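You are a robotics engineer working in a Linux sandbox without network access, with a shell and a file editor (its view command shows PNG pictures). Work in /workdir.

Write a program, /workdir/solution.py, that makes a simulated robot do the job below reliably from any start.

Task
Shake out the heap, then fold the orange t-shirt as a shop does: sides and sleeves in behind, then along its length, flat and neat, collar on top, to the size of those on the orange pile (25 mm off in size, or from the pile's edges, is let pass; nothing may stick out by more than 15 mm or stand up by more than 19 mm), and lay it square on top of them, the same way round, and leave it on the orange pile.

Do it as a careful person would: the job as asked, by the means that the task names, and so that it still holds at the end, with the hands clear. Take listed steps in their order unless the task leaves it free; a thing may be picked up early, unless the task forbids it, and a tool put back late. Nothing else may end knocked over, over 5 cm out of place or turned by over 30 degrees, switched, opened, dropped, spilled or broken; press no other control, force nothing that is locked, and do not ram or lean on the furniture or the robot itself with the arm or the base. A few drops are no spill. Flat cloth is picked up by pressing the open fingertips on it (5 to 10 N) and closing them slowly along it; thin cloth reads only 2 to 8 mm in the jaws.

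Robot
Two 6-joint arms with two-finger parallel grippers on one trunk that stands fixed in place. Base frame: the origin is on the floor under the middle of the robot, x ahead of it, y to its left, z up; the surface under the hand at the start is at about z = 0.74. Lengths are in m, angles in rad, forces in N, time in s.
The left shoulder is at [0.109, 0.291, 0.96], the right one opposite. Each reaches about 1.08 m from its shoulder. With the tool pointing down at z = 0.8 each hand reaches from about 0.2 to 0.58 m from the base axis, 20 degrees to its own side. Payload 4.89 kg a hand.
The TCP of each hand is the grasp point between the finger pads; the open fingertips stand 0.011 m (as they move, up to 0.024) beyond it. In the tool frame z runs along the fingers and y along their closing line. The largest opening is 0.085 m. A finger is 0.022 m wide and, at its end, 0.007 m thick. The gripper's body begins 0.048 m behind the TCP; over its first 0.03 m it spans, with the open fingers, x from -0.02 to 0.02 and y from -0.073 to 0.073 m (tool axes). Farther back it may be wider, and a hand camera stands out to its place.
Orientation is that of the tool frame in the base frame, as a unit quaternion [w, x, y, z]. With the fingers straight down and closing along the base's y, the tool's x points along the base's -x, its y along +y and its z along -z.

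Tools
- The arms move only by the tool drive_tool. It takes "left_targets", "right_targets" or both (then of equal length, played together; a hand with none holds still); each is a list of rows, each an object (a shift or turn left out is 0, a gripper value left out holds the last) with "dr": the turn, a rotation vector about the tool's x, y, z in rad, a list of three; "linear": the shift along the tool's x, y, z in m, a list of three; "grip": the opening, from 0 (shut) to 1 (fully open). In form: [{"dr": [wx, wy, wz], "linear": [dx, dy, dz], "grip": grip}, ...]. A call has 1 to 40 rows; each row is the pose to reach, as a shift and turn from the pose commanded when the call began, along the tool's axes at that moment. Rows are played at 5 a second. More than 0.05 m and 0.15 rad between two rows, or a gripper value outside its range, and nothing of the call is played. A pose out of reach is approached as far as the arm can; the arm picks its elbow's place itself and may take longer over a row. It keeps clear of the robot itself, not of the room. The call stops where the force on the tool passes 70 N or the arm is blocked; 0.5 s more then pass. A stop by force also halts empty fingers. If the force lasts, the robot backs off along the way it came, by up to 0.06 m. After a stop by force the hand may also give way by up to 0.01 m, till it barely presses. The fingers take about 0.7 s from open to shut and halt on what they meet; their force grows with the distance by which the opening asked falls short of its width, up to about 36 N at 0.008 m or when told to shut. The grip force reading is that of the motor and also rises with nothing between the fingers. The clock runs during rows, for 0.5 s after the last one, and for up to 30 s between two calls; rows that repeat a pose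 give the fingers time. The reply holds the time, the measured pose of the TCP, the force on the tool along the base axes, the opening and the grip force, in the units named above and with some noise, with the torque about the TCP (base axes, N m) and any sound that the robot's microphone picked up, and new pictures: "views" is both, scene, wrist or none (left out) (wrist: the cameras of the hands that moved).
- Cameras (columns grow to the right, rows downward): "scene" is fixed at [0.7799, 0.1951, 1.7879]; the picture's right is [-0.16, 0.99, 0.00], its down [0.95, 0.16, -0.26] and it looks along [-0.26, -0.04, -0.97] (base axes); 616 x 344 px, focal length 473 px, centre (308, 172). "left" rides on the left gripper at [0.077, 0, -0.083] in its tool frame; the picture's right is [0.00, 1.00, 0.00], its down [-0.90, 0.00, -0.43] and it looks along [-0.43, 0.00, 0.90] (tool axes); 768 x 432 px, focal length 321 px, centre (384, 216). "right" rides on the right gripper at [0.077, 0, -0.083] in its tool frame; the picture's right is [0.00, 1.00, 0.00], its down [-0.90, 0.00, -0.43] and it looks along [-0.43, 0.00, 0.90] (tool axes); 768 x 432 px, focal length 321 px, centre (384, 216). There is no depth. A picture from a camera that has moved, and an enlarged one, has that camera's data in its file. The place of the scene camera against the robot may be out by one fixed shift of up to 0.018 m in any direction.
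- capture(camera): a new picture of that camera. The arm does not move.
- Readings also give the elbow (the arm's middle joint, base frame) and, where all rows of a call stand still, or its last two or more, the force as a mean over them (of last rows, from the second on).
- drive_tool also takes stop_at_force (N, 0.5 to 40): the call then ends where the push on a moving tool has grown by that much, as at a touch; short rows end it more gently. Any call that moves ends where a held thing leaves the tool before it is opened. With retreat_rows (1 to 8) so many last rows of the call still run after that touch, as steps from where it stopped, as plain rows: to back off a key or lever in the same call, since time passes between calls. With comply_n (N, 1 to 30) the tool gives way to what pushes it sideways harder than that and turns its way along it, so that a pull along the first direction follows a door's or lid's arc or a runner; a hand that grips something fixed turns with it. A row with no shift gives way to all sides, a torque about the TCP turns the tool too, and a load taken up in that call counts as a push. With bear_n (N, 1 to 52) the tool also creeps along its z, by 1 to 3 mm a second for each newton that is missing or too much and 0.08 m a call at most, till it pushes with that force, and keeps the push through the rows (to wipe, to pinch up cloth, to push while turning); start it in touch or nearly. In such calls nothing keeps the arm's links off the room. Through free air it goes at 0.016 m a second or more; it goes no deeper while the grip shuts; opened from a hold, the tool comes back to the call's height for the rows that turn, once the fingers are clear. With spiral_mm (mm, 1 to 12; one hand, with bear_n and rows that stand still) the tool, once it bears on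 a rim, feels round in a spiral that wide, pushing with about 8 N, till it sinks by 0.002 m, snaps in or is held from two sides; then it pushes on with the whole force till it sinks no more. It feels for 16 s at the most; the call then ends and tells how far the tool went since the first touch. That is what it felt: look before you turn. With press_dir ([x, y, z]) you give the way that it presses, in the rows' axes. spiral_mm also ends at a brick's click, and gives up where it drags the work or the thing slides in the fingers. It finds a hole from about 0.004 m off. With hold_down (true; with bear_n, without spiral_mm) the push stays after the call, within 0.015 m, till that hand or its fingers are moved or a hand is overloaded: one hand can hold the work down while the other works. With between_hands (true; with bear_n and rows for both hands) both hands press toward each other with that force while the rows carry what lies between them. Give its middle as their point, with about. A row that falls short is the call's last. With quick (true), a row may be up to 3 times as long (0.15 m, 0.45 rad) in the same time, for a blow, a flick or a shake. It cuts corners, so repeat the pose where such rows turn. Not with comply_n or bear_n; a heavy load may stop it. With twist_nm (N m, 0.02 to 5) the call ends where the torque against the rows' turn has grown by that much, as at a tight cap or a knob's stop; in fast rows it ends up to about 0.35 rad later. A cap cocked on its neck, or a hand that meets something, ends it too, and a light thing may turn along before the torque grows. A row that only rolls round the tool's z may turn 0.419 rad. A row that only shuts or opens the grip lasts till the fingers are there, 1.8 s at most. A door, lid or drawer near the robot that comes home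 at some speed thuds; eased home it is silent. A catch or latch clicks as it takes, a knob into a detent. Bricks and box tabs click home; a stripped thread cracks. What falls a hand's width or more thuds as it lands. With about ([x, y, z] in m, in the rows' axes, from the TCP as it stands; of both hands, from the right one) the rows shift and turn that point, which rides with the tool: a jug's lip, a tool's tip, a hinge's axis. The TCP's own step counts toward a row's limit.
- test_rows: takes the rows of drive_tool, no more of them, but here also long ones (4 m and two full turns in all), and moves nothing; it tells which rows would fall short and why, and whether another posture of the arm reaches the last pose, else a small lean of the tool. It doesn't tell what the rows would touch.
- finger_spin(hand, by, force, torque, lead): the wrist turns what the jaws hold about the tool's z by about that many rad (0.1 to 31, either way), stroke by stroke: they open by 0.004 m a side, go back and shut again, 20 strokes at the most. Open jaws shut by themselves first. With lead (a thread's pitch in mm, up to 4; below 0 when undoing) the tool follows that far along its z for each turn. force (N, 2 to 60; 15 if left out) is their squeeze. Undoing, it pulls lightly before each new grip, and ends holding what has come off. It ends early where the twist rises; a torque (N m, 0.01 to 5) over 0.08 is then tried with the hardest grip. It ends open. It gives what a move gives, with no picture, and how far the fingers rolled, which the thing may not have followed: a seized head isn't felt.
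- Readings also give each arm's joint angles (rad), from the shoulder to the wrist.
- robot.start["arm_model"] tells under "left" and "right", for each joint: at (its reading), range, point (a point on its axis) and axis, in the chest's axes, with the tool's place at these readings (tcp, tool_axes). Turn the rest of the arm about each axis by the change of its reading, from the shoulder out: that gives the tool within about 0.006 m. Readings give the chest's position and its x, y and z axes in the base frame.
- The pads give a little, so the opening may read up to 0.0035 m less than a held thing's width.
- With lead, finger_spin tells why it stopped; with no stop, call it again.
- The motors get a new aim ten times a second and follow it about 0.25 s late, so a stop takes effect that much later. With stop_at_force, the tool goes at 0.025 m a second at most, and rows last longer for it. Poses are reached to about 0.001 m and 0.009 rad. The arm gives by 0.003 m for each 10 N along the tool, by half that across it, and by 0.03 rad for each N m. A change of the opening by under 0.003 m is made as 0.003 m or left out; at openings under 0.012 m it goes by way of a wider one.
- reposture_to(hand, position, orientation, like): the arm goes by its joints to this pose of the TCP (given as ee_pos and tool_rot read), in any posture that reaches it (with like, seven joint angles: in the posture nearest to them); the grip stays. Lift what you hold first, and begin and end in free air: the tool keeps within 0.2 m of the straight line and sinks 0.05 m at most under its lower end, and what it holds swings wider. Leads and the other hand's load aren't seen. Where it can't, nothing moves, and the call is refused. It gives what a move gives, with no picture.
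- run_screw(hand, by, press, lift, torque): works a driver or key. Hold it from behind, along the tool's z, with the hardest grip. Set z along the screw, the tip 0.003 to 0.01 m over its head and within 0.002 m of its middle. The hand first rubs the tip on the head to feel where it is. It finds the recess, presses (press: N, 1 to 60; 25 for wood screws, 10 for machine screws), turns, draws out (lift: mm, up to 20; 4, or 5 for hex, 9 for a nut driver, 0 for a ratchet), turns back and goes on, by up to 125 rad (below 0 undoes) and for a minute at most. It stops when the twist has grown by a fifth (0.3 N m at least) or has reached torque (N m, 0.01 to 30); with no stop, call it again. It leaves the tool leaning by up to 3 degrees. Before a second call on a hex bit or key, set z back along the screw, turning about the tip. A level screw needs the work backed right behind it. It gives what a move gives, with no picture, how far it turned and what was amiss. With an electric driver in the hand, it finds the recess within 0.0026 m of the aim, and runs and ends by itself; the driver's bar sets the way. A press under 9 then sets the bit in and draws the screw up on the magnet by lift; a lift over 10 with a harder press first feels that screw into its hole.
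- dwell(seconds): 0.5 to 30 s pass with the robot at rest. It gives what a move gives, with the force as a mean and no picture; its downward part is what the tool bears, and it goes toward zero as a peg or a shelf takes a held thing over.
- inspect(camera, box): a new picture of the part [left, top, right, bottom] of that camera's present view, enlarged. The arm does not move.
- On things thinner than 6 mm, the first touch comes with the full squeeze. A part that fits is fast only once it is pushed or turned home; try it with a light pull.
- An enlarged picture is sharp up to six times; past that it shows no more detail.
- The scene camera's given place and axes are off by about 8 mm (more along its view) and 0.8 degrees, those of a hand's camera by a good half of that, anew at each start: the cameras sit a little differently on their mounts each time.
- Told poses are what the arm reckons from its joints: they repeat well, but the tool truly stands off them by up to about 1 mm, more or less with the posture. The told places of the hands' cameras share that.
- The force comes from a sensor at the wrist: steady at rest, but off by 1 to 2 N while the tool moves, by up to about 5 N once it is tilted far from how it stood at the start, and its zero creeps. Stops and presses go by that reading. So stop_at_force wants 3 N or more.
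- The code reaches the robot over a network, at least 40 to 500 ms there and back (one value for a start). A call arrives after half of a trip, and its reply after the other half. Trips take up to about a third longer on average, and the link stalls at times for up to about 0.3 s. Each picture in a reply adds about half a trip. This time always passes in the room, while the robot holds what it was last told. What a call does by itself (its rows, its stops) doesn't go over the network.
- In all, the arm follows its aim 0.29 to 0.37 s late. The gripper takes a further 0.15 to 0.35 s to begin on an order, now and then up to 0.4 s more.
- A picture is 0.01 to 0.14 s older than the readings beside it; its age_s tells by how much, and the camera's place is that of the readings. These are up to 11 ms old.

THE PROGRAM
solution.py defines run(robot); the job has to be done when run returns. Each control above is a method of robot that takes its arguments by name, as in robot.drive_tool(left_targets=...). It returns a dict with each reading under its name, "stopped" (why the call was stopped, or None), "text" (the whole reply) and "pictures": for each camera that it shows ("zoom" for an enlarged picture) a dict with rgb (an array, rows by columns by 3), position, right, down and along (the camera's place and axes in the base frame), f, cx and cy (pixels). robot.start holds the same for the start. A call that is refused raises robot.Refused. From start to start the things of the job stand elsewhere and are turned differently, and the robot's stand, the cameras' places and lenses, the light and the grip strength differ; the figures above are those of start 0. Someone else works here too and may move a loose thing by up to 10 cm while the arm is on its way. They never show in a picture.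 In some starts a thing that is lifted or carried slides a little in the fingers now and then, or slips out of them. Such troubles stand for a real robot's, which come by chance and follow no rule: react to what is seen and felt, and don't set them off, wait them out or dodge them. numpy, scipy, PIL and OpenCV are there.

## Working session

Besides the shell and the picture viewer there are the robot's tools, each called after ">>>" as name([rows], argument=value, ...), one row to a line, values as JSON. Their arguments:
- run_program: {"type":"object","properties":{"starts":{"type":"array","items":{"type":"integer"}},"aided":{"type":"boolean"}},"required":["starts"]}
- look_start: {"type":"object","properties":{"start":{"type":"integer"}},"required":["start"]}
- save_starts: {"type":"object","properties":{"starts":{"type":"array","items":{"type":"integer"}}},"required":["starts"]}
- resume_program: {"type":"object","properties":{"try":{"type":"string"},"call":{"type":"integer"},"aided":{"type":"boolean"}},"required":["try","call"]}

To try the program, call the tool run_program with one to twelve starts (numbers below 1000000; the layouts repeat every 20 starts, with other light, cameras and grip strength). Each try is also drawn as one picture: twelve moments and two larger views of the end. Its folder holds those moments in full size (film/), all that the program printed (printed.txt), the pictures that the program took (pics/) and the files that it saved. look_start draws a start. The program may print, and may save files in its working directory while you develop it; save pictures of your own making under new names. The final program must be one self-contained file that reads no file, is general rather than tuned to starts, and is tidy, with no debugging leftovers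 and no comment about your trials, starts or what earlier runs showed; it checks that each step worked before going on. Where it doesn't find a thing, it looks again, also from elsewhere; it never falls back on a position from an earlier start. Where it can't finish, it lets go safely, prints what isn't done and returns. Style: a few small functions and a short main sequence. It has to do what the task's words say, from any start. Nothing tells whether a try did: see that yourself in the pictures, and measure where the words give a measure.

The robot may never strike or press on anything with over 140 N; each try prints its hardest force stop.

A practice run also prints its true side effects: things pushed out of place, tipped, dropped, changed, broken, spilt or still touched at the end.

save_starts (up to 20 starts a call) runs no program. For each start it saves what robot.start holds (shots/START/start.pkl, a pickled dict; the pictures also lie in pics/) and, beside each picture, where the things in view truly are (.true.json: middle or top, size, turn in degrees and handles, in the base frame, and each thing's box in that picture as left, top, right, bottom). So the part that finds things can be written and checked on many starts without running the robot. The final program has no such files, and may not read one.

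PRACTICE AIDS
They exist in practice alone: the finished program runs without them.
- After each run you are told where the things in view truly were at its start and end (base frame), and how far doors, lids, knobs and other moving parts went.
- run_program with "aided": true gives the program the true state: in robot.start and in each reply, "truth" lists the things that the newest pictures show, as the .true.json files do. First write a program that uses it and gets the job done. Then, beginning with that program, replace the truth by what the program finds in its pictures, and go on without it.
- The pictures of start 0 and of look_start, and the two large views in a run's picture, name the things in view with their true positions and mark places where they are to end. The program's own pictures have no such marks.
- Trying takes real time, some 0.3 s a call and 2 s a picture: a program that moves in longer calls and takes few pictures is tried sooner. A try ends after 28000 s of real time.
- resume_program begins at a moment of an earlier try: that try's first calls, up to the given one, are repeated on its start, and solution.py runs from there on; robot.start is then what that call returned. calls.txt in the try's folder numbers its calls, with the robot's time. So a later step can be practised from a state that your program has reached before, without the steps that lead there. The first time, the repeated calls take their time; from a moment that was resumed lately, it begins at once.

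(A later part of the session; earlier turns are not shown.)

View /workdir/v/a.png

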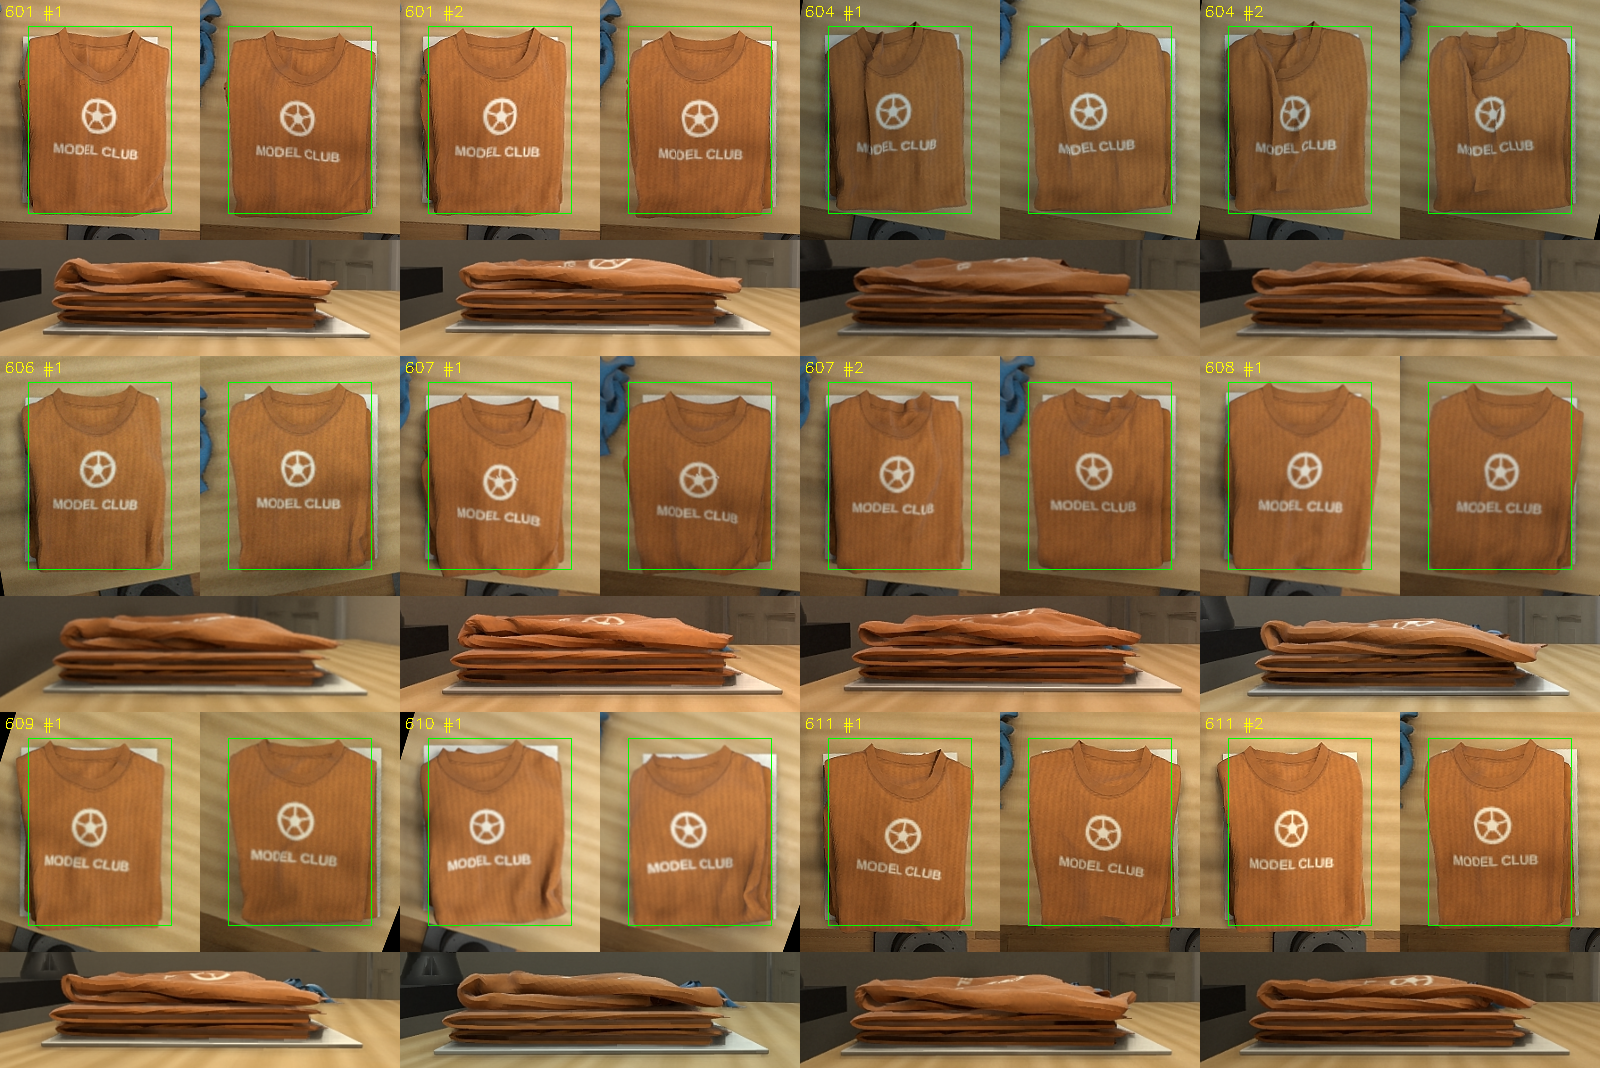

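```bash
cd /workdir && cmp solution.py clean_020.py && python fin3.py 020 last; nproc; cat solution.py
```

```text
2
"""Shake out the heaped t-shirt, fold it as a shop does and lay it on the orange pile.

The shirt is hung by its lowest point until the hands have two opposite corners, spread face up
with the collar to the right, and folded under three times: near side, far side, lower half.
"""
from contextlib import suppress

import cv2
import numpy as np
from scipy import ndimage, optimize
from scipy.spatial.transform import Rotation

LEFT, RIGHT = HANDS = ("left", "right")
OTHER = {LEFT: RIGHT, RIGHT: LEFT}
SIDE = {LEFT: 1.0, RIGHT: -1.0}
ARM_BASE = {LEFT: np.array([0.06, 0.42]), RIGHT: np.array([0.06, -0.42])}
TABLE = 0.74
PILE_TOP = TABLE + 0.045
MIDDLE = np.array([0.56, -0.12])    # of the free table, where the shirt is hung up
WIDTH, LENGTH = 0.286, 0.372        # a folded shirt

# Half of the shirt's outline as (u, v): u across from its middle, v from the collar to the hem.
HALF = np.array([[0, 0.017], [0.045, 0.013], [0.078, 0], [0.093, 0.015], [0.21, 0.074], [0.373, 0.193],
                 [0.285, 0.317], [0.24, 0.299], [0.242, 0.67], [0, 0.67]])
HEM_CORNER = HALF[8]
# The same for a folded shirt, about its middle.
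FOLDED = np.array([[0, -0.156], [0.045, -0.162], [0.072, -0.174], [0.087, -0.159], [0.138, -0.142],
                   [0.138, 0.179], [0, 0.179]])
WHEEL = 0.182                       # v of the white wheel on the chest

CELL = 0.002
CORNER = np.array([0.26, -0.70])
GRID = CORNER + CELL * np.moveaxis(np.mgrid[:440, :690], 0, -1)


class Trouble(Exception):
    """A step did not work."""


def unit(v):
    return np.asarray(v, float) / np.linalg.norm(v)


def heading(angle):
    return np.array([np.cos(angle), np.sin(angle)])


def angle_of(v):
    return np.arctan2(v[1], v[0])


class Frame:
    """Place of a flat thing: (u, v) on it -> (x, y). Its v axis points at the given angle."""

    def __init__(self, origin, angle):
        self.origin, self.angle = np.asarray(origin, float), angle
        self.axes = np.array([heading(angle - np.pi / 2), heading(angle)])

    def __call__(self, uv):
        return self.origin + np.asarray(uv) @ self.axes

    def local(self, xy):
        return (np.asarray(xy) - self.origin) @ self.axes.T


def mean_frame(frames):
    origins, angles = [frame.origin for frame in frames], [frame.angle for frame in frames]
    return Frame(np.mean(origins, axis=0), np.unwrap(angles).mean())


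# ---------------------------------------------------------------- seeing

def colours(picture, points):
    """Redness, yellowness and log brightness at these 3-D points; NaN where they are out of sight."""
    rays = points - np.asarray(picture["position"])
    depth = np.maximum(rays @ np.asarray(picture["along"]), 1e-6)
    a, b = rays @ np.asarray(picture["right"]) / depth, rays @ np.asarray(picture["down"]) / depth
    r, g, blue = np.moveaxis(np.log(cv2.GaussianBlur(picture["rgb"].astype(np.float32), (0, 0), 0.8) + 4), -1, 0)
    columns, rows = (np.float32(picture[c] + picture["f"] * t - 0.5) for c, t in (("cx", a), ("cy", b)))
    seen = cv2.remap(np.dstack([r - g, g - blue, g]), columns, rows, cv2.INTER_LINEAR, borderValue=[np.nan] * 3)
    seen[(b > 0.10) & (np.abs(a) > 0.36 - 0.3 * b)] = np.nan        # behind the open fingers
    return seen


def level(z):
    return np.dstack([GRID, np.full(GRID.shape[:2], z)])


def table_colour(picture):
    seen = colours(picture, level(TABLE))[(GRID[..., 0] > 0.45) & (np.abs(GRID[..., 1]) < 0.45)]
    seen = seen[np.isfinite(seen[:, 0])]
    return np.median(seen[seen[:, 2] > np.percentile(seen[:, 2], 60)], axis=0)


def orangeness(seen, table):
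    """+1 on orange cloth, -1 off it, 0 where nothing is seen."""
    return np.nan_to_num(np.clip((seen[..., 0] - table[0] - 0.15) / 0.08, -1, 1))


def value_at(image, xy):
    cells = np.moveaxis((np.asarray(xy) - CORNER) / CELL, -1, 0)
    return ndimage.map_coordinates(image, cells, order=1)


def largest(mask):
    labels, count = ndimage.label(ndimage.binary_opening(mask, iterations=2))
    if not count:
        raise Trouble("no cloth is seen")
    return labels == 1 + np.argmax(np.bincount(labels.ravel())[1:])


def within(xy, radius):
    return np.linalg.norm(GRID - xy, axis=-1) < radius


def tip_of(mask, way):
    """A spot just inside the end of the cloth that lies farthest this way."""
    points = GRID[largest(mask)]
    tip = points[points @ way > (points @ way).max() - 0.004].mean(0)
    return points[np.linalg.norm(points - tip, axis=1) < 0.045].mean(0)


def cloth_and_print(orange):
    """The whole cloth (+1, -1 or 0 as above), and where it is printed on."""
    whole = ndimage.binary_fill_holes(orange > 0)
    return np.where(whole, 1, orange), whole & (orange < 0)


def outline(*lines):
    """Points and outward normals along lines that run anticlockwise round a shape."""
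    points, normals = [], []
    for line in lines:
        for a, b in zip(np.asarray(line, float)[:-1], np.asarray(line, float)[1:]):
            n = max(1, round(np.linalg.norm(b - a) / 0.015))
            points += [a + (b - a) * (i + 0.5) / n for i in range(n)]
            normals += [unit([b[1] - a[1], a[0] - b[0]])] * n
    return np.array(points), np.array(normals)


def mirrored(line):
    return np.asarray(line)[::-1] * [-1, 1]


def agreement(cloth, frame, shape, margin):
    """For each outline point: 1 where cloth lies inside it and none outside."""
    points, normals = shape
    return (value_at(cloth, frame(points - margin * normals)) - value_at(cloth, frame(points + margin * normals))) / 2


def find_shape(cloth, shape, angles):
    """The frame in which the outline fits the cloth best, and the share of its seen points that fit."""
    coarse = ndimage.gaussian_filter(cloth, 2)[::3, ::3].astype(np.float32)
    coarse, (points, normals), found = np.pad(coarse, 60), shape, []
    for frame in (Frame([0, 0], angle) for angle in angles):
        cells = [np.rint(frame(points + side * normals) / (3 * CELL)).astype(int) for side in (-0.012, 0.012)]
        low = np.vstack(cells).min(0)
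        kernel = np.zeros(np.vstack(cells).max(0) - low + 1, np.float32)
        for where, sign in zip(cells, (1, -1)):
            np.add.at(kernel, tuple((where - low).T), sign)
        _, score, _, (column, row) = cv2.minMaxLoc(cv2.matchTemplate(coarse, kernel, cv2.TM_CCORR))
        found.append((score, CORNER + 3 * CELL * (np.array([row, column]) - low - 60), frame))
    _, origin, frame = max(found, key=lambda f: f[0])
    smooth = ndimage.gaussian_filter(cloth, 2.5)

    def moved(step):
        trial = Frame([0, 0], frame.angle + 4 * step[2])
        return Frame(origin + step[:2] + frame(points.mean(0)) - trial(points.mean(0)), trial.angle)

    best = moved(optimize.minimize(lambda step: -agreement(smooth, moved(step), shape, 0.005).sum(), np.zeros(3),
                                   method="Nelder-Mead",
                                   options={"initial_simplex": np.eye(4, 3) * 0.006, "xatol": 2e-4}).x)
    seen = np.abs(value_at(cloth, best(points + 0.012 * normals))) > 0.01
    return best, np.sum(agreement(cloth, best, shape, 0.012) > 0.6) / max(seen.sum(), len(points) / 2)


def reach(cloth, start, way):
    """How far the cloth goes on from start along this unit vector; NaN if it runs out of sight."""
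    steps = np.arange(0, 0.4, 0.001)
    lanes = start + steps[:, None, None] * way + np.linspace(-0.01, 0.01, 5)[:, None] * [way[1], -way[0]]
    profile = value_at(cloth, lanes).mean(1)
    end = np.argmax(profile <= 0)
    return steps[end] if profile[end:end + 8].min() < -0.5 else np.nan


def side_line(cloth, frame, side, first=0.08):
    """u of the cloth's edge on this side, as a straight function of v."""
    vs = np.arange(first, 0.59, 0.02)
    us = side * np.array([reach(cloth, frame([0, v]), side * frame.axes[0]) for v in vs])
    seen = np.isfinite(us)
    if seen.sum() < 3:
        raise Trouble("the shirt's side is not seen")
    line = np.poly1d(np.polyfit(vs[seen], us[seen], 1))
    if np.nanmax(np.abs(us - line(vs))) > 0.025:
        raise Trouble("the shirt's side is not straight")
    return line


def find_front(white):
    """The shirt's frame from the wheel and the line of text on its chest."""
    blobs = ndimage.binary_fill_holes(ndimage.binary_closing(white, iterations=3))
    depth = CELL * ndimage.distance_transform_edt(blobs)
    if depth.max() < 0.018:
        raise Trouble("the shirt does not lie face up")
    wheel = GRID[blobs & within(GRID[np.unravel_index(depth.argmax(), depth.shape)], 0.052)].mean(0)
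    text = GRID[white & within(wheel, 0.13) & ~within(wheel, 0.052)]
    if len(text) < 80:
        raise Trouble("the shirt's chest does not lie flat")
    across = np.linalg.eigh(np.cov(text.T))[1][:, 0]
    across *= np.sign(across @ (text.mean(0) - wheel))
    return Frame(wheel - WHEEL * across, angle_of(across))

# ---------------------------------------------------------------- moving

SLOW, BRISK, FREE = (0.045, 0.13), (0.075, 0.25), (0.12, 0.36)      # m and rad per row
TIP = 0.024                         # the shut fingertips stand this far beyond the TCP
RIDGE = 0.04                        # height of the ridge that fully opened fingers pinch up


def turned(vector):
    return Rotation.from_rotvec(vector).as_matrix()


def aim(direction, tilt=0.0):
    """The tool, leaning from straight down toward a direction, its camera behind, closing across it."""
    return turned([0, 0, direction]) @ turned([0, np.pi - tilt, 0])


def inward(hand, turn=0.0, tilt=0.0):
    """The tool facing the other hand. Without a turn, the hands stand in a line along y."""
    return aim(turn - SIDE[hand] * np.pi / 2, tilt)


def outward_angle(hand, xy):
    return angle_of(np.asarray(xy)[:2] - ARM_BASE[hand])


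def pose(hand, xy, z, tool):
    """A position and this orientation, leant away from the shoulder as far as the arm's reach needs."""
    place, direction = np.r_[xy[:2], z], outward_angle(hand, xy)
    for lean in np.arange(0, 1.7, 0.03):
        leant = turned(np.r_[heading(direction - np.pi / 2), 0] * lean) @ tool
        wrist = place - 0.2425 * leant[:, 2] - np.r_[ARM_BASE[hand], 0.96]
        plane = angle_of(wrist) + SIDE[hand] * np.arcsin(min(1, 0.127 / np.hypot(*wrist[:2])))
        normal = np.r_[heading(plane + np.pi / 2), 0]
        wrist -= 0.1 * unit(np.cross(leant[:, 2], normal))
        if np.linalg.norm(wrist - normal * (wrist @ normal)) < 0.8:
            break
    return place, leant


def abreast(middle, z, span, turn=0.0, tilts=(0.0, 0.0)):
    """Both hands a span apart, facing each other."""
    half = span / 2 * heading(turn + np.pi / 2)
    return {hand: pose(hand, middle + SIDE[hand] * half, z, inward(hand, turn, tilt))
            for hand, tilt in zip(HANDS, tilts)}


class Arms:
    """The two arms, driven by poses in the base frame."""

    def __init__(self, robot):
        self.robot, self.reply = robot, robot.start

    def at(self, hand):
        return np.array(self.reply[hand + "_ee_pos"])

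    def tool(self, hand):
        return Rotation.from_quat(np.roll(self.reply[hand + "_tool_rot"], -1)).as_matrix()

    def holds(self, hand):
        return 0.0008 < self.reply[hand + "_finger_gap"] < 0.02

    def thickness(self, hand):
        """Of the cloth in the fingers, as it would be without their squeeze."""
        return self.reply[hand + "_finger_gap"] + 3e-5 * self.reply[hand + "_finger_force"]

    def span(self):
        return np.linalg.norm(self.at(LEFT) - self.at(RIGHT))

    def shifted(self, hands, shift):
        return {hand: (self.at(hand) + shift, self.tool(hand)) for hand in hands}

    def picture(self, camera):
        reply = self.robot.capture(camera=camera)
        return reply["pictures"][camera]

    def play(self, steps, grips=None, **options):
        """One row for each step (hand -> pose); grips is hand -> an opening, or one for each row."""
        for first in range(0, len(steps), 40):
            rows = {}
            for hand in steps[0]:
                place, tool = self.at(hand), self.tool(hand)
                rows[hand + "_targets"] = mine = []
                for i, step in list(enumerate(steps))[first:first + 40]:
                    mine.append({"linear": (tool.T @ (step[hand][0] - place)).tolist(),
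                                 "dr": Rotation.from_matrix(tool.T @ step[hand][1]).as_rotvec().tolist()})
                    if hand in (grips or {}):
                        mine[-1]["grip"] = float(np.broadcast_to(grips[hand], len(steps))[i])
            try:
                self.reply = self.robot.drive_tool(**rows, **options)
                stopped = self.reply["stopped"]
            except self.robot.Refused as refusal:
                stopped = refusal
            if stopped:
                self.reply = self.robot.dwell(seconds=1)        # till emptied fingers have shut
                raise Trouble(stopped)

    def move(self, *stations, pace=SLOW, rest=0, **options):
        """Go in straight lines through the stations (hand -> pose), then rest for some rows."""
        now = self.shifted({hand for station in stations for hand in station}, 0)
        steps = []
        for station in stations:
            goal = {**now, **station}
            ways = {hand: (goal[hand][0] - place, Rotation.from_matrix(tool.T @ goal[hand][1]).as_rotvec())
                    for hand, (place, tool) in now.items()}
            count = 1 + int(max(max(np.linalg.norm(way, axis=1) / pace) for way in ways.values()))
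            steps += [{hand: (place + share * ways[hand][0], tool @ turned(share * ways[hand][1]))
                       for hand, (place, tool) in now.items()} for share in np.arange(1, count + 1) / count]
            now = goal
        self.play(steps + [now] * rest, quick=pace != SLOW, **options)

    def carry(self, *stations, hands=HANDS, **options):
        """Move with the cloth, and check that it is still held."""
        self.move(*stations, **options)
        if not all(self.holds(hand) for hand in hands):
            raise Trouble("the shirt slipped out of the fingers")


def pinch(arms, bench, spots, opening=0.5, thickness=0.0035, toward=None):
    """Pinch up a ridge this thick at the spots (hand -> xy, tool). The finger on the given side stays put.

    The wider the fingers start, the more layers they gather; the shirt's front alone is too little.
    """
    shut = np.r_[np.zeros(7), np.linspace(0, 1, 8)[1:], 1, 1]
    middle = np.mean([xy for xy, _ in spots.values()], axis=0)
    for _ in range(3):
        advance = 0.013 * opening ** 2      # of the fingertips, as they shut
        above = {hand: pose(hand, xy, bench.ground(xy) + thickness + 0.0335 - advance, tool)
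                 for hand, (xy, tool) in spots.items()}
        arms.move({hand: (place + [0, 0, 0.06], tool) for hand, (place, tool) in above.items()},
                  pace=FREE, grips=dict.fromkeys(spots, opening), rest=1)
        arms.move(above)
        slide = {hand: arms.tool(hand)[:, 1] * RIDGE * opening for hand in spots}
< truncated lines 346-531 >
...))},
                    {hand: pose(hand, MIDDLE, max(z, 1.1), aim(outward, 0.6)),
                     other: (eye[0] + [0, -side * 0.05, 0.15], inward(other))}]
    arms.carry(*stations, {hand: top, other: eye}, hands=[hand], pace=BRISK, grips={other: 1}, rest=3)
    picture = arms.picture(other)
    sideways = np.r_[heading(angle_of(MIDDLE - picture["position"][:2]) + np.pi / 2), 0]
    floor = 0.91 if other == RIGHT and height > 1.5 else TABLE + 0.07       # the right hand sees the pile behind it
    drop, offset = np.mgrid[0:height - floor:0.003, -0.22:0.22:0.003]
    points = top[0] + offset[..., None] * sideways - drop[..., None] * [0, 0, 1]
    seen = colours(picture, points)
    shirt = points[largest((orangeness(seen, bench.table[other]) > 0) & (seen[..., 2] > 2.9))]
    lowest = shirt[shirt[:, 2] < shirt[:, 2].min() + 0.006].mean(0)
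    return lowest


def catch_lowest(arms, bench, hand, lowest, catcher):
    """Trail the hanging shirt's lowest point on the table and pinch it there."""
    other, side = OTHER[hand], SIDE[hand]
    touch = arms.at(hand) - [0, 0, lowest[2] - TABLE]
    tool = aim(outward_angle(hand, MIDDLE), 1.4 if touch[2] > 1.36 else 1.05)
    arms.carry(*[{hand: (touch + [0, side * y, z], tool),
                  other: (np.r_[MIDDLE + [0, side * y2], z2], inward(other, 0, tilt))}
                 for y, z, y2, z2, tilt in ((0, 0.02, -0.2, 0.98, 0.4), (0.12, -0.05, -0.1, 0.96, 0.2),
                                            (0.32, -0.17, 0.02, 0.93, 0))], hands=[hand], views="wrist")
    cloth, _ = bench.chart({other: arms.reply["pictures"][other]})
    spot = tip_of((cloth > 0) & (np.abs(GRID - [lowest[0], MIDDLE[1] + side * 0.03]).max(-1) < 0.17), [0, -side])
    if catcher == hand:
        put_down(arms, hand, MIDDLE + [0, side * 0.26])
    pinch(arms, bench, {catcher: (spot, inward(catcher))})


def take_corners(arms, bench, hand, fresh):
    """Pass the shirt from hand to hand by its lowest point until two far corners are held; their distance."""
    for _ in range(6):
        lowest = hang_up(arms, bench, hand, 1.45 if fresh else 1.66)
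        length = arms.at(hand)[2] - lowest[2]
        # Held in its middle, the shirt mostly hangs lowest with a sleeve, which is for the right hand.
        catcher = RIGHT if fresh and length < 0.47 else OTHER[hand]
        catch_lowest(arms, bench, hand, lowest, catcher)
        if length > 0.69:
            return min(length - 0.045, 0.7)
        hand, fresh = catcher, False
    raise Trouble("no two corners were found")


def hang_between(arms, span, hang, y, turn=0.0):
    """Lift the shirt clear of the table between the hands, the right one at y."""
    lifted = max(arms.at(LEFT)[2], arms.at(RIGHT)[2], TABLE + 0.2)
    middle = [np.clip((arms.at(LEFT)[0] + arms.at(RIGHT)[0]) / 2, 0.5, 0.75), y + span / 2]
    arms.carry({hand: pose(hand, arms.at(hand), lifted, inward(hand, turn)) for hand in HANDS},
               abreast(middle, TABLE + hang + 0.04, span, turn), pace=BRISK)


def draw_out(arms, bench, hang, start, end, y, height, turn=0.0):
    """Touch down with the hanging shirt at x = start, and draw it out till the hands are at x = end and this height."""
    span, way = arms.span(), np.sign(end - start)
    last = abreast([end, y + span / 2], TABLE, span, turn)
    floor = {hand: bench.ground(place[:2], 0.035) for hand, (place, _) in last.items()}

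    def station(x, z):
        return {hand: pose(hand, place, max(TABLE + z, floor[hand] + min(z, height)), inward(hand, turn))
                for hand, (place, _) in abreast([x, y + span / 2], TABLE, span, turn).items()}

    arms.carry(station(start, hang + 0.04), station(start, hang + 0.01), pace=BRISK)
    slope = min(1, (abs(end - start) - 0.05) / (hang - 0.06))
    arms.carry(*[station(start + way * (0.03 + slope * drop), max(height, hang - 0.02 - drop))
                 for drop in np.linspace(0, hang - 0.08, 4)], station(end, height))


def shake_out(arms, bench):
    """End with the shirt spread face up and the left hand on a hem corner; returns the shirt's frame."""
    hand = single_hold(arms)
    fresh = hand is None
    if fresh:
        pick_up(arms, bench)
    shoulder = outline(np.vstack([mirrored(HALF[1:3]), HALF[:8], [[0.241, 0.42]]]))
    for _ in range(4):
        span = take_corners(arms, bench, hand or RIGHT, fresh)
        y = min(bench.pile_edge(0.6), 0.15) + 0.02 - span
        hang_between(arms, span, 0.48, y)
        arms.play([arms.shifted(HANDS, [x, 0, 0]) for x in (0.09, 0.09, -0.04, -0.04, 0.09, 0.09, 0, 0)], quick=True)
        tauten(arms, 0.02)
        draw_out(arms, bench, 0.48, bench.near + 0.54, bench.near + 0.03, y, 0.08)
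        let_go(arms, [RIGHT])
        cloth, white = bench.chart(bench.look_down({RIGHT: (0.66, -0.38)}))
        shirt, share = find_shape(cloth, shoulder, np.radians(np.arange(110, 151, 4)))
        spread = share > 0.7 and np.linalg.norm(shirt(HEM_CORNER) - arms.at(LEFT)[:2]) < 0.15
        if spread and np.sum(white & within(shirt([0, WHEEL]), 0.06)) > 100:
            return shirt
        # Begin again from the free sleeve: hung by that one, the shirt shows its other face.
        sleeve = shirt([0.33, 0.203]) if spread else tip_of(cloth > 0, [1, 0])
        pinch(arms, bench, {RIGHT: (sleeve, aim(0))})
        hand, fresh = RIGHT, False
    raise Trouble("the shirt would not spread out")


def lay_flat(arms, bench, shirt):
    """Take the shoulder above the held hem corner and lay the shirt out with its collar to the right."""
    pinch(arms, bench, {RIGHT: (shirt([0.18, 0.085]), inward(RIGHT, shirt.angle - np.pi / 2))})
    y, turn = bench.room()[1] + 0.085, -0.1
    hang_between(arms, np.clip(arms.span(), 0.52, 0.56), 0.56, y, turn)
    tauten(arms, 0.015)
    draw_out(arms, bench, 0.56, bench.near + 0.02, bench.near + 0.545, y, 0.05, turn)
    let_go(arms, HANDS)


# ---------------------------------------------------------------- folding

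SHOULDER_V, HEM_V = 0.07, 0.635         # where the side folds are pinched
TOP_WIDTH, HEM_WIDTH = 0.257, 0.27      # between the side folds; the shoulders widen as the shirt is carried
NEAR_FLAP = 0.103                       # at the hem; the far flap has to be the longer one to turn under
CROSS_SPAN = 0.144                      # held wider, the hanging shirt's sleeves swing out; held closer, it pleats
SIDE_PINCH, CROSS_PINCH = 0.75, 0.9     # openings that gather two layers and four


def hem_spot(shirt, edge, inset):
    """The point near the hem that lies this far in from the shirt's near edge, measured square to that edge."""
    return Frame(shirt([edge(LENGTH), LENGTH]), shirt.angle - np.arctan(edge[1]))([inset, HEM_V - LENGTH])


def pinch_fold_line(arms, bench, cloth, top, hem, side):
    """Pinch the shirt a little way in from its shoulder and from its hem."""
    way = unit(hem - top)
    top = top + way * np.nan_to_num(0.13 - reach(cloth, top + 0.1 * way, -way))
    top = top + way * max(0, bench.right + 0.022 - top[1])
    # On the pile the hem does not show, and it falls short by the step that it climbs.
    unseen = -0.02 if bench.on_pile(hem, 0.015) else -0.008
    hem = hem + way * min(0.03, np.nan_to_num(reach(cloth, hem - 0.1 * way, way) - 0.135, nan=unseen))
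    tools = {hand: inward(hand, angle_of(way) - np.pi / 2) for hand in HANDS}
    pinch(arms, bench, {LEFT: (hem, tools[LEFT]), RIGHT: (top, tools[RIGHT])}, SIDE_PINCH, toward=[side, 0])


def fold_near_side(arms, bench):
    """Lift the shirt by the near fold line and lay it down again over the side that hangs from it."""
    cloth, shirt = bench.survey()
    hem = hem_spot(shirt, side_line(cloth, shirt, -1, first=0.36), NEAR_FLAP)
    pinch_fold_line(arms, bench, cloth, shirt([-TOP_WIDTH / 2, SHOULDER_V]), hem, side=1)
    x, y = bench.room() + np.array([RIDGE * SIDE_PINCH - 0.005, SHOULDER_V])
    hang_between(arms, arms.span(), 0.51, y)
    tauten(arms)
    draw_out(arms, bench, 0.51, x + 0.485, x, y, 0.032)
    let_go(arms, HANDS, [-1, 0])


def fold_far_side(arms, bench):
    """Turn the far fold line up like a page until its side hangs free, and lay it back over that side."""
    cloth, shirt = bench.survey()
    near = side_line(cloth, shirt, -1)
    if abs(near(WHEEL) + TOP_WIDTH / 2) > 0.035:
        raise Trouble("the near side is not folded in")
    top = shirt([near(SHOULDER_V) + TOP_WIDTH, SHOULDER_V])
    pinch_fold_line(arms, bench, cloth, top, hem_spot(shirt, near, HEM_WIDTH), side=-1)
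    tauten(arms)
    held, width = arms.shifted(HANDS, 0), TOP_WIDTH - RIDGE * SIDE_PINCH
    across = heading(angle_of(arms.at(LEFT) - arms.at(RIGHT)) - np.pi / 2)

    def page(*path):
        """Stations at these distances and heights from the near fold."""
        return [{hand: pose(hand, place[:2] + (u - width) * across, place[2] + z - 0.015, tool)
                 for hand, (place, tool) in held.items()} for u, z in path]

    arms.carry(*page(*[(width - 0.006) * heading(angle) for angle in (0.2, 0.56, 0.98, 1.36)]), rest=1)
    arms.carry(*page((0.052, width - 0.04), (width - 0.015, 0.025), (width + 0.01, 0.007)))
    let_go(arms, HANDS, across)


def find_strip(cloth, white):
    """The frame of the shirt with both sides folded in, on the line midway between its edges."""
    shirt = find_front(white)
    near, far = (side_line(cloth, shirt, side) for side in (-1, 1))
    collar, end = (shirt([(near(v) + far(v)) / 2, v]) for v in (0, LENGTH))
    top, hem = (far - near)([SHOULDER_V, HEM_V])
    if abs(top - TOP_WIDTH) > 0.028 or abs(hem - HEM_WIDTH) > 0.05 or abs((near + far)[1] / 2) > 0.14:
        raise Trouble("the sides are not folded straight and to size")
    return Frame(collar, angle_of(end - collar))


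def fold_onto_pile(arms, bench):
    """Lift the strip by its cross fold, so that its lower half hangs behind, and lay it on the pile."""
    looks = bench.look_twice({LEFT: bench.pile.origin, RIGHT: (0.6, bench.room()[1] + 0.25)})
    strip = mean_frame([find_strip(*bench.chart({RIGHT: picture})) for picture in looks[RIGHT]])
    bench.follow_pile(looks[LEFT])
    fold, turn, tilts = LENGTH + 0.01, strip.angle - np.pi, (0.1, 0.28)
    hands = abreast(strip([0, fold]), TABLE, CROSS_SPAN, turn, tilts)
    arms.move({hand: (place + [0, SIDE[hand] * 0.1, 0.3], tool) for hand, (place, tool) in hands.items()}, pace=FREE)
    pinch(arms, bench, {hand: (place[:2], tool) for hand, (place, tool) in hands.items()},
          CROSS_PINCH, thickness=0.006, toward=-strip.axes[1])
    free = fold - RIDGE * CROSS_PINCH       # from the fingertips to the collar
    span, up = arms.span() + 0.008, PILE_TOP + free + 0.06
    arms.carry(*[abreast(strip([0, free - back]), z, span, turn, tilts)
                 for back, z in ((0, TABLE + 0.06), (0.02, TABLE + 0.12), (0.1, TABLE + 0.27), (0.1, up))])
    pile, squared = bench.pile, bench.pile.angle - np.pi

    def over_pile(v, height):
        """Both hands with their fingertips this far from where the collar belongs, and this high."""
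        return abreast(pile([0.006, v - fold / 2 - 0.01]), PILE_TOP + height + TIP, span, squared, tilts)

    arms.carry(abreast((strip([0, free]) + pile([0, -0.2])) / 2, up, span, (turn + squared) / 2, tilts),
               over_pile(-0.01, free + 0.036), rest=3)
    arms.carry(over_pile(-0.01, free), over_pile(0.035, free - 0.038), over_pile(0.175, free - 0.173),
               over_pile(free - 0.04, 0.044), over_pile(free + 0.006, 0.016))
    bench.stacked = True
    let_go(arms, HANDS, pile.axes[1])


# ---------------------------------------------------------------- checking

def pile_height(arms, bench):
    """z of the pile's highest point, as the right hand sees it from the side."""
    eye, tool = bench.pile([-0.36, 0]), aim(bench.pile.angle - np.pi / 2, 1.1)
    arms.move({RIGHT: (np.r_[eye, 1.0], tool)}, {RIGHT: (np.r_[eye, 0.865], tool)}, pace=FREE, rest=2, views="wrist")
    z, v = np.mgrid[PILE_TOP:PILE_TOP + 0.15:0.001, -0.2:0.2:0.002]
    seen = colours(arms.reply["pictures"][RIGHT], np.dstack([bench.pile(np.dstack([0 * v, v])), z]))
    arms.move({RIGHT: (np.r_[eye - [0, 0.1], 1.15], inward(RIGHT))}, pace=FREE)
    return z[largest((orangeness(seen, bench.table[RIGHT]) > 0) & (seen[..., 2] > 2.9))].max()


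def collar_width(cloth, bench):
    """The distance between the tips of the collar, which a lengthwise pleat draws together."""
    u, v = bench.pile.local(GRID[largest((cloth > 0) & bench.on_pile(GRID, 0.04))]).T
    return np.ptp([u[np.argmin(np.where(side * u > 0, v, np.inf))] for side in (-1, 1)])


def check_pile(arms, bench):
    """The shirt must lie flat and square in the pile's middle, and nothing may stick out or stand up."""
    pile, fronts, collars, sides = bench.pile, [], [], []
    arms.move({RIGHT: (np.r_[pile([-0.45, 0]), 1.15], inward(RIGHT))}, pace=FREE, grips={RIGHT: 1})
    for picture in bench.look_twice({LEFT: pile.origin})[LEFT]:
        cloth, white = cloth_and_print(orangeness(colours(picture, level(PILE_TOP + 0.022)), bench.table[LEFT]))
        fronts.append(find_front(white & bench.on_pile(GRID, 0)))
        collars.append(collar_width(cloth, bench))
        sides.append([reach(cloth, pile([0, v]), side * pile.axes[0])
                      for side in (-1, 1) for v in np.arange(-0.14, 0.15, 0.015)])
    front, height = mean_frame(fronts), pile_height(arms, bench)
    if np.abs(pile.local(front([0, LENGTH / 2 + 0.005]))).max() > 0.022 or front.axes[1] @ pile.axes[1] < np.cos(0.14):
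        raise Trouble("the shirt does not lie square on the pile")
    if np.sum(np.mean(sides, axis=0) > WIDTH / 2 + 0.01) > 1:
        raise Trouble("the shirt sticks out over the pile's edge")
    if np.mean(collars) < 0.12 or height > PILE_TOP + 0.053:
        raise Trouble("the shirt does not lie flat")


def stand_clear(arms):
    """Put down what is still held, and raise the open hands."""
    with suppress(Trouble):
        hand = single_hold(arms)
        if hand:
            put_down(arms, hand, MIDDLE)
    with suppress(Trouble):
        arms.move({hand: (np.r_[0.55, SIDE[hand] * 0.35, 1.25], inward(hand)) for hand in HANDS},
                  pace=FREE, grips=dict.fromkeys(HANDS, 1))


ATTEMPTS, PATIENCE = 8, 800             # no new attempt is begun after so many seconds


def run(robot):
    arms, bench = Arms(robot), None
    for _ in range(ATTEMPTS):
        try:
            bench = bench or Bench(arms)
            shirt = shake_out(arms, bench)
            lay_flat(arms, bench, shirt)
            fold_near_side(arms, bench)
            fold_far_side(arms, bench)
            fold_onto_pile(arms, bench)
            check_pile(arms, bench)
            print("The shirt lies folded on the orange pile.")
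            return
        except Trouble as trouble:
            print("Trouble:", trouble)
            if arms.reply["t"] > PATIENCE:
                break
    stand_clear(arms)
    print("Not done: the shirt does not lie neatly folded on the orange pile.")
```

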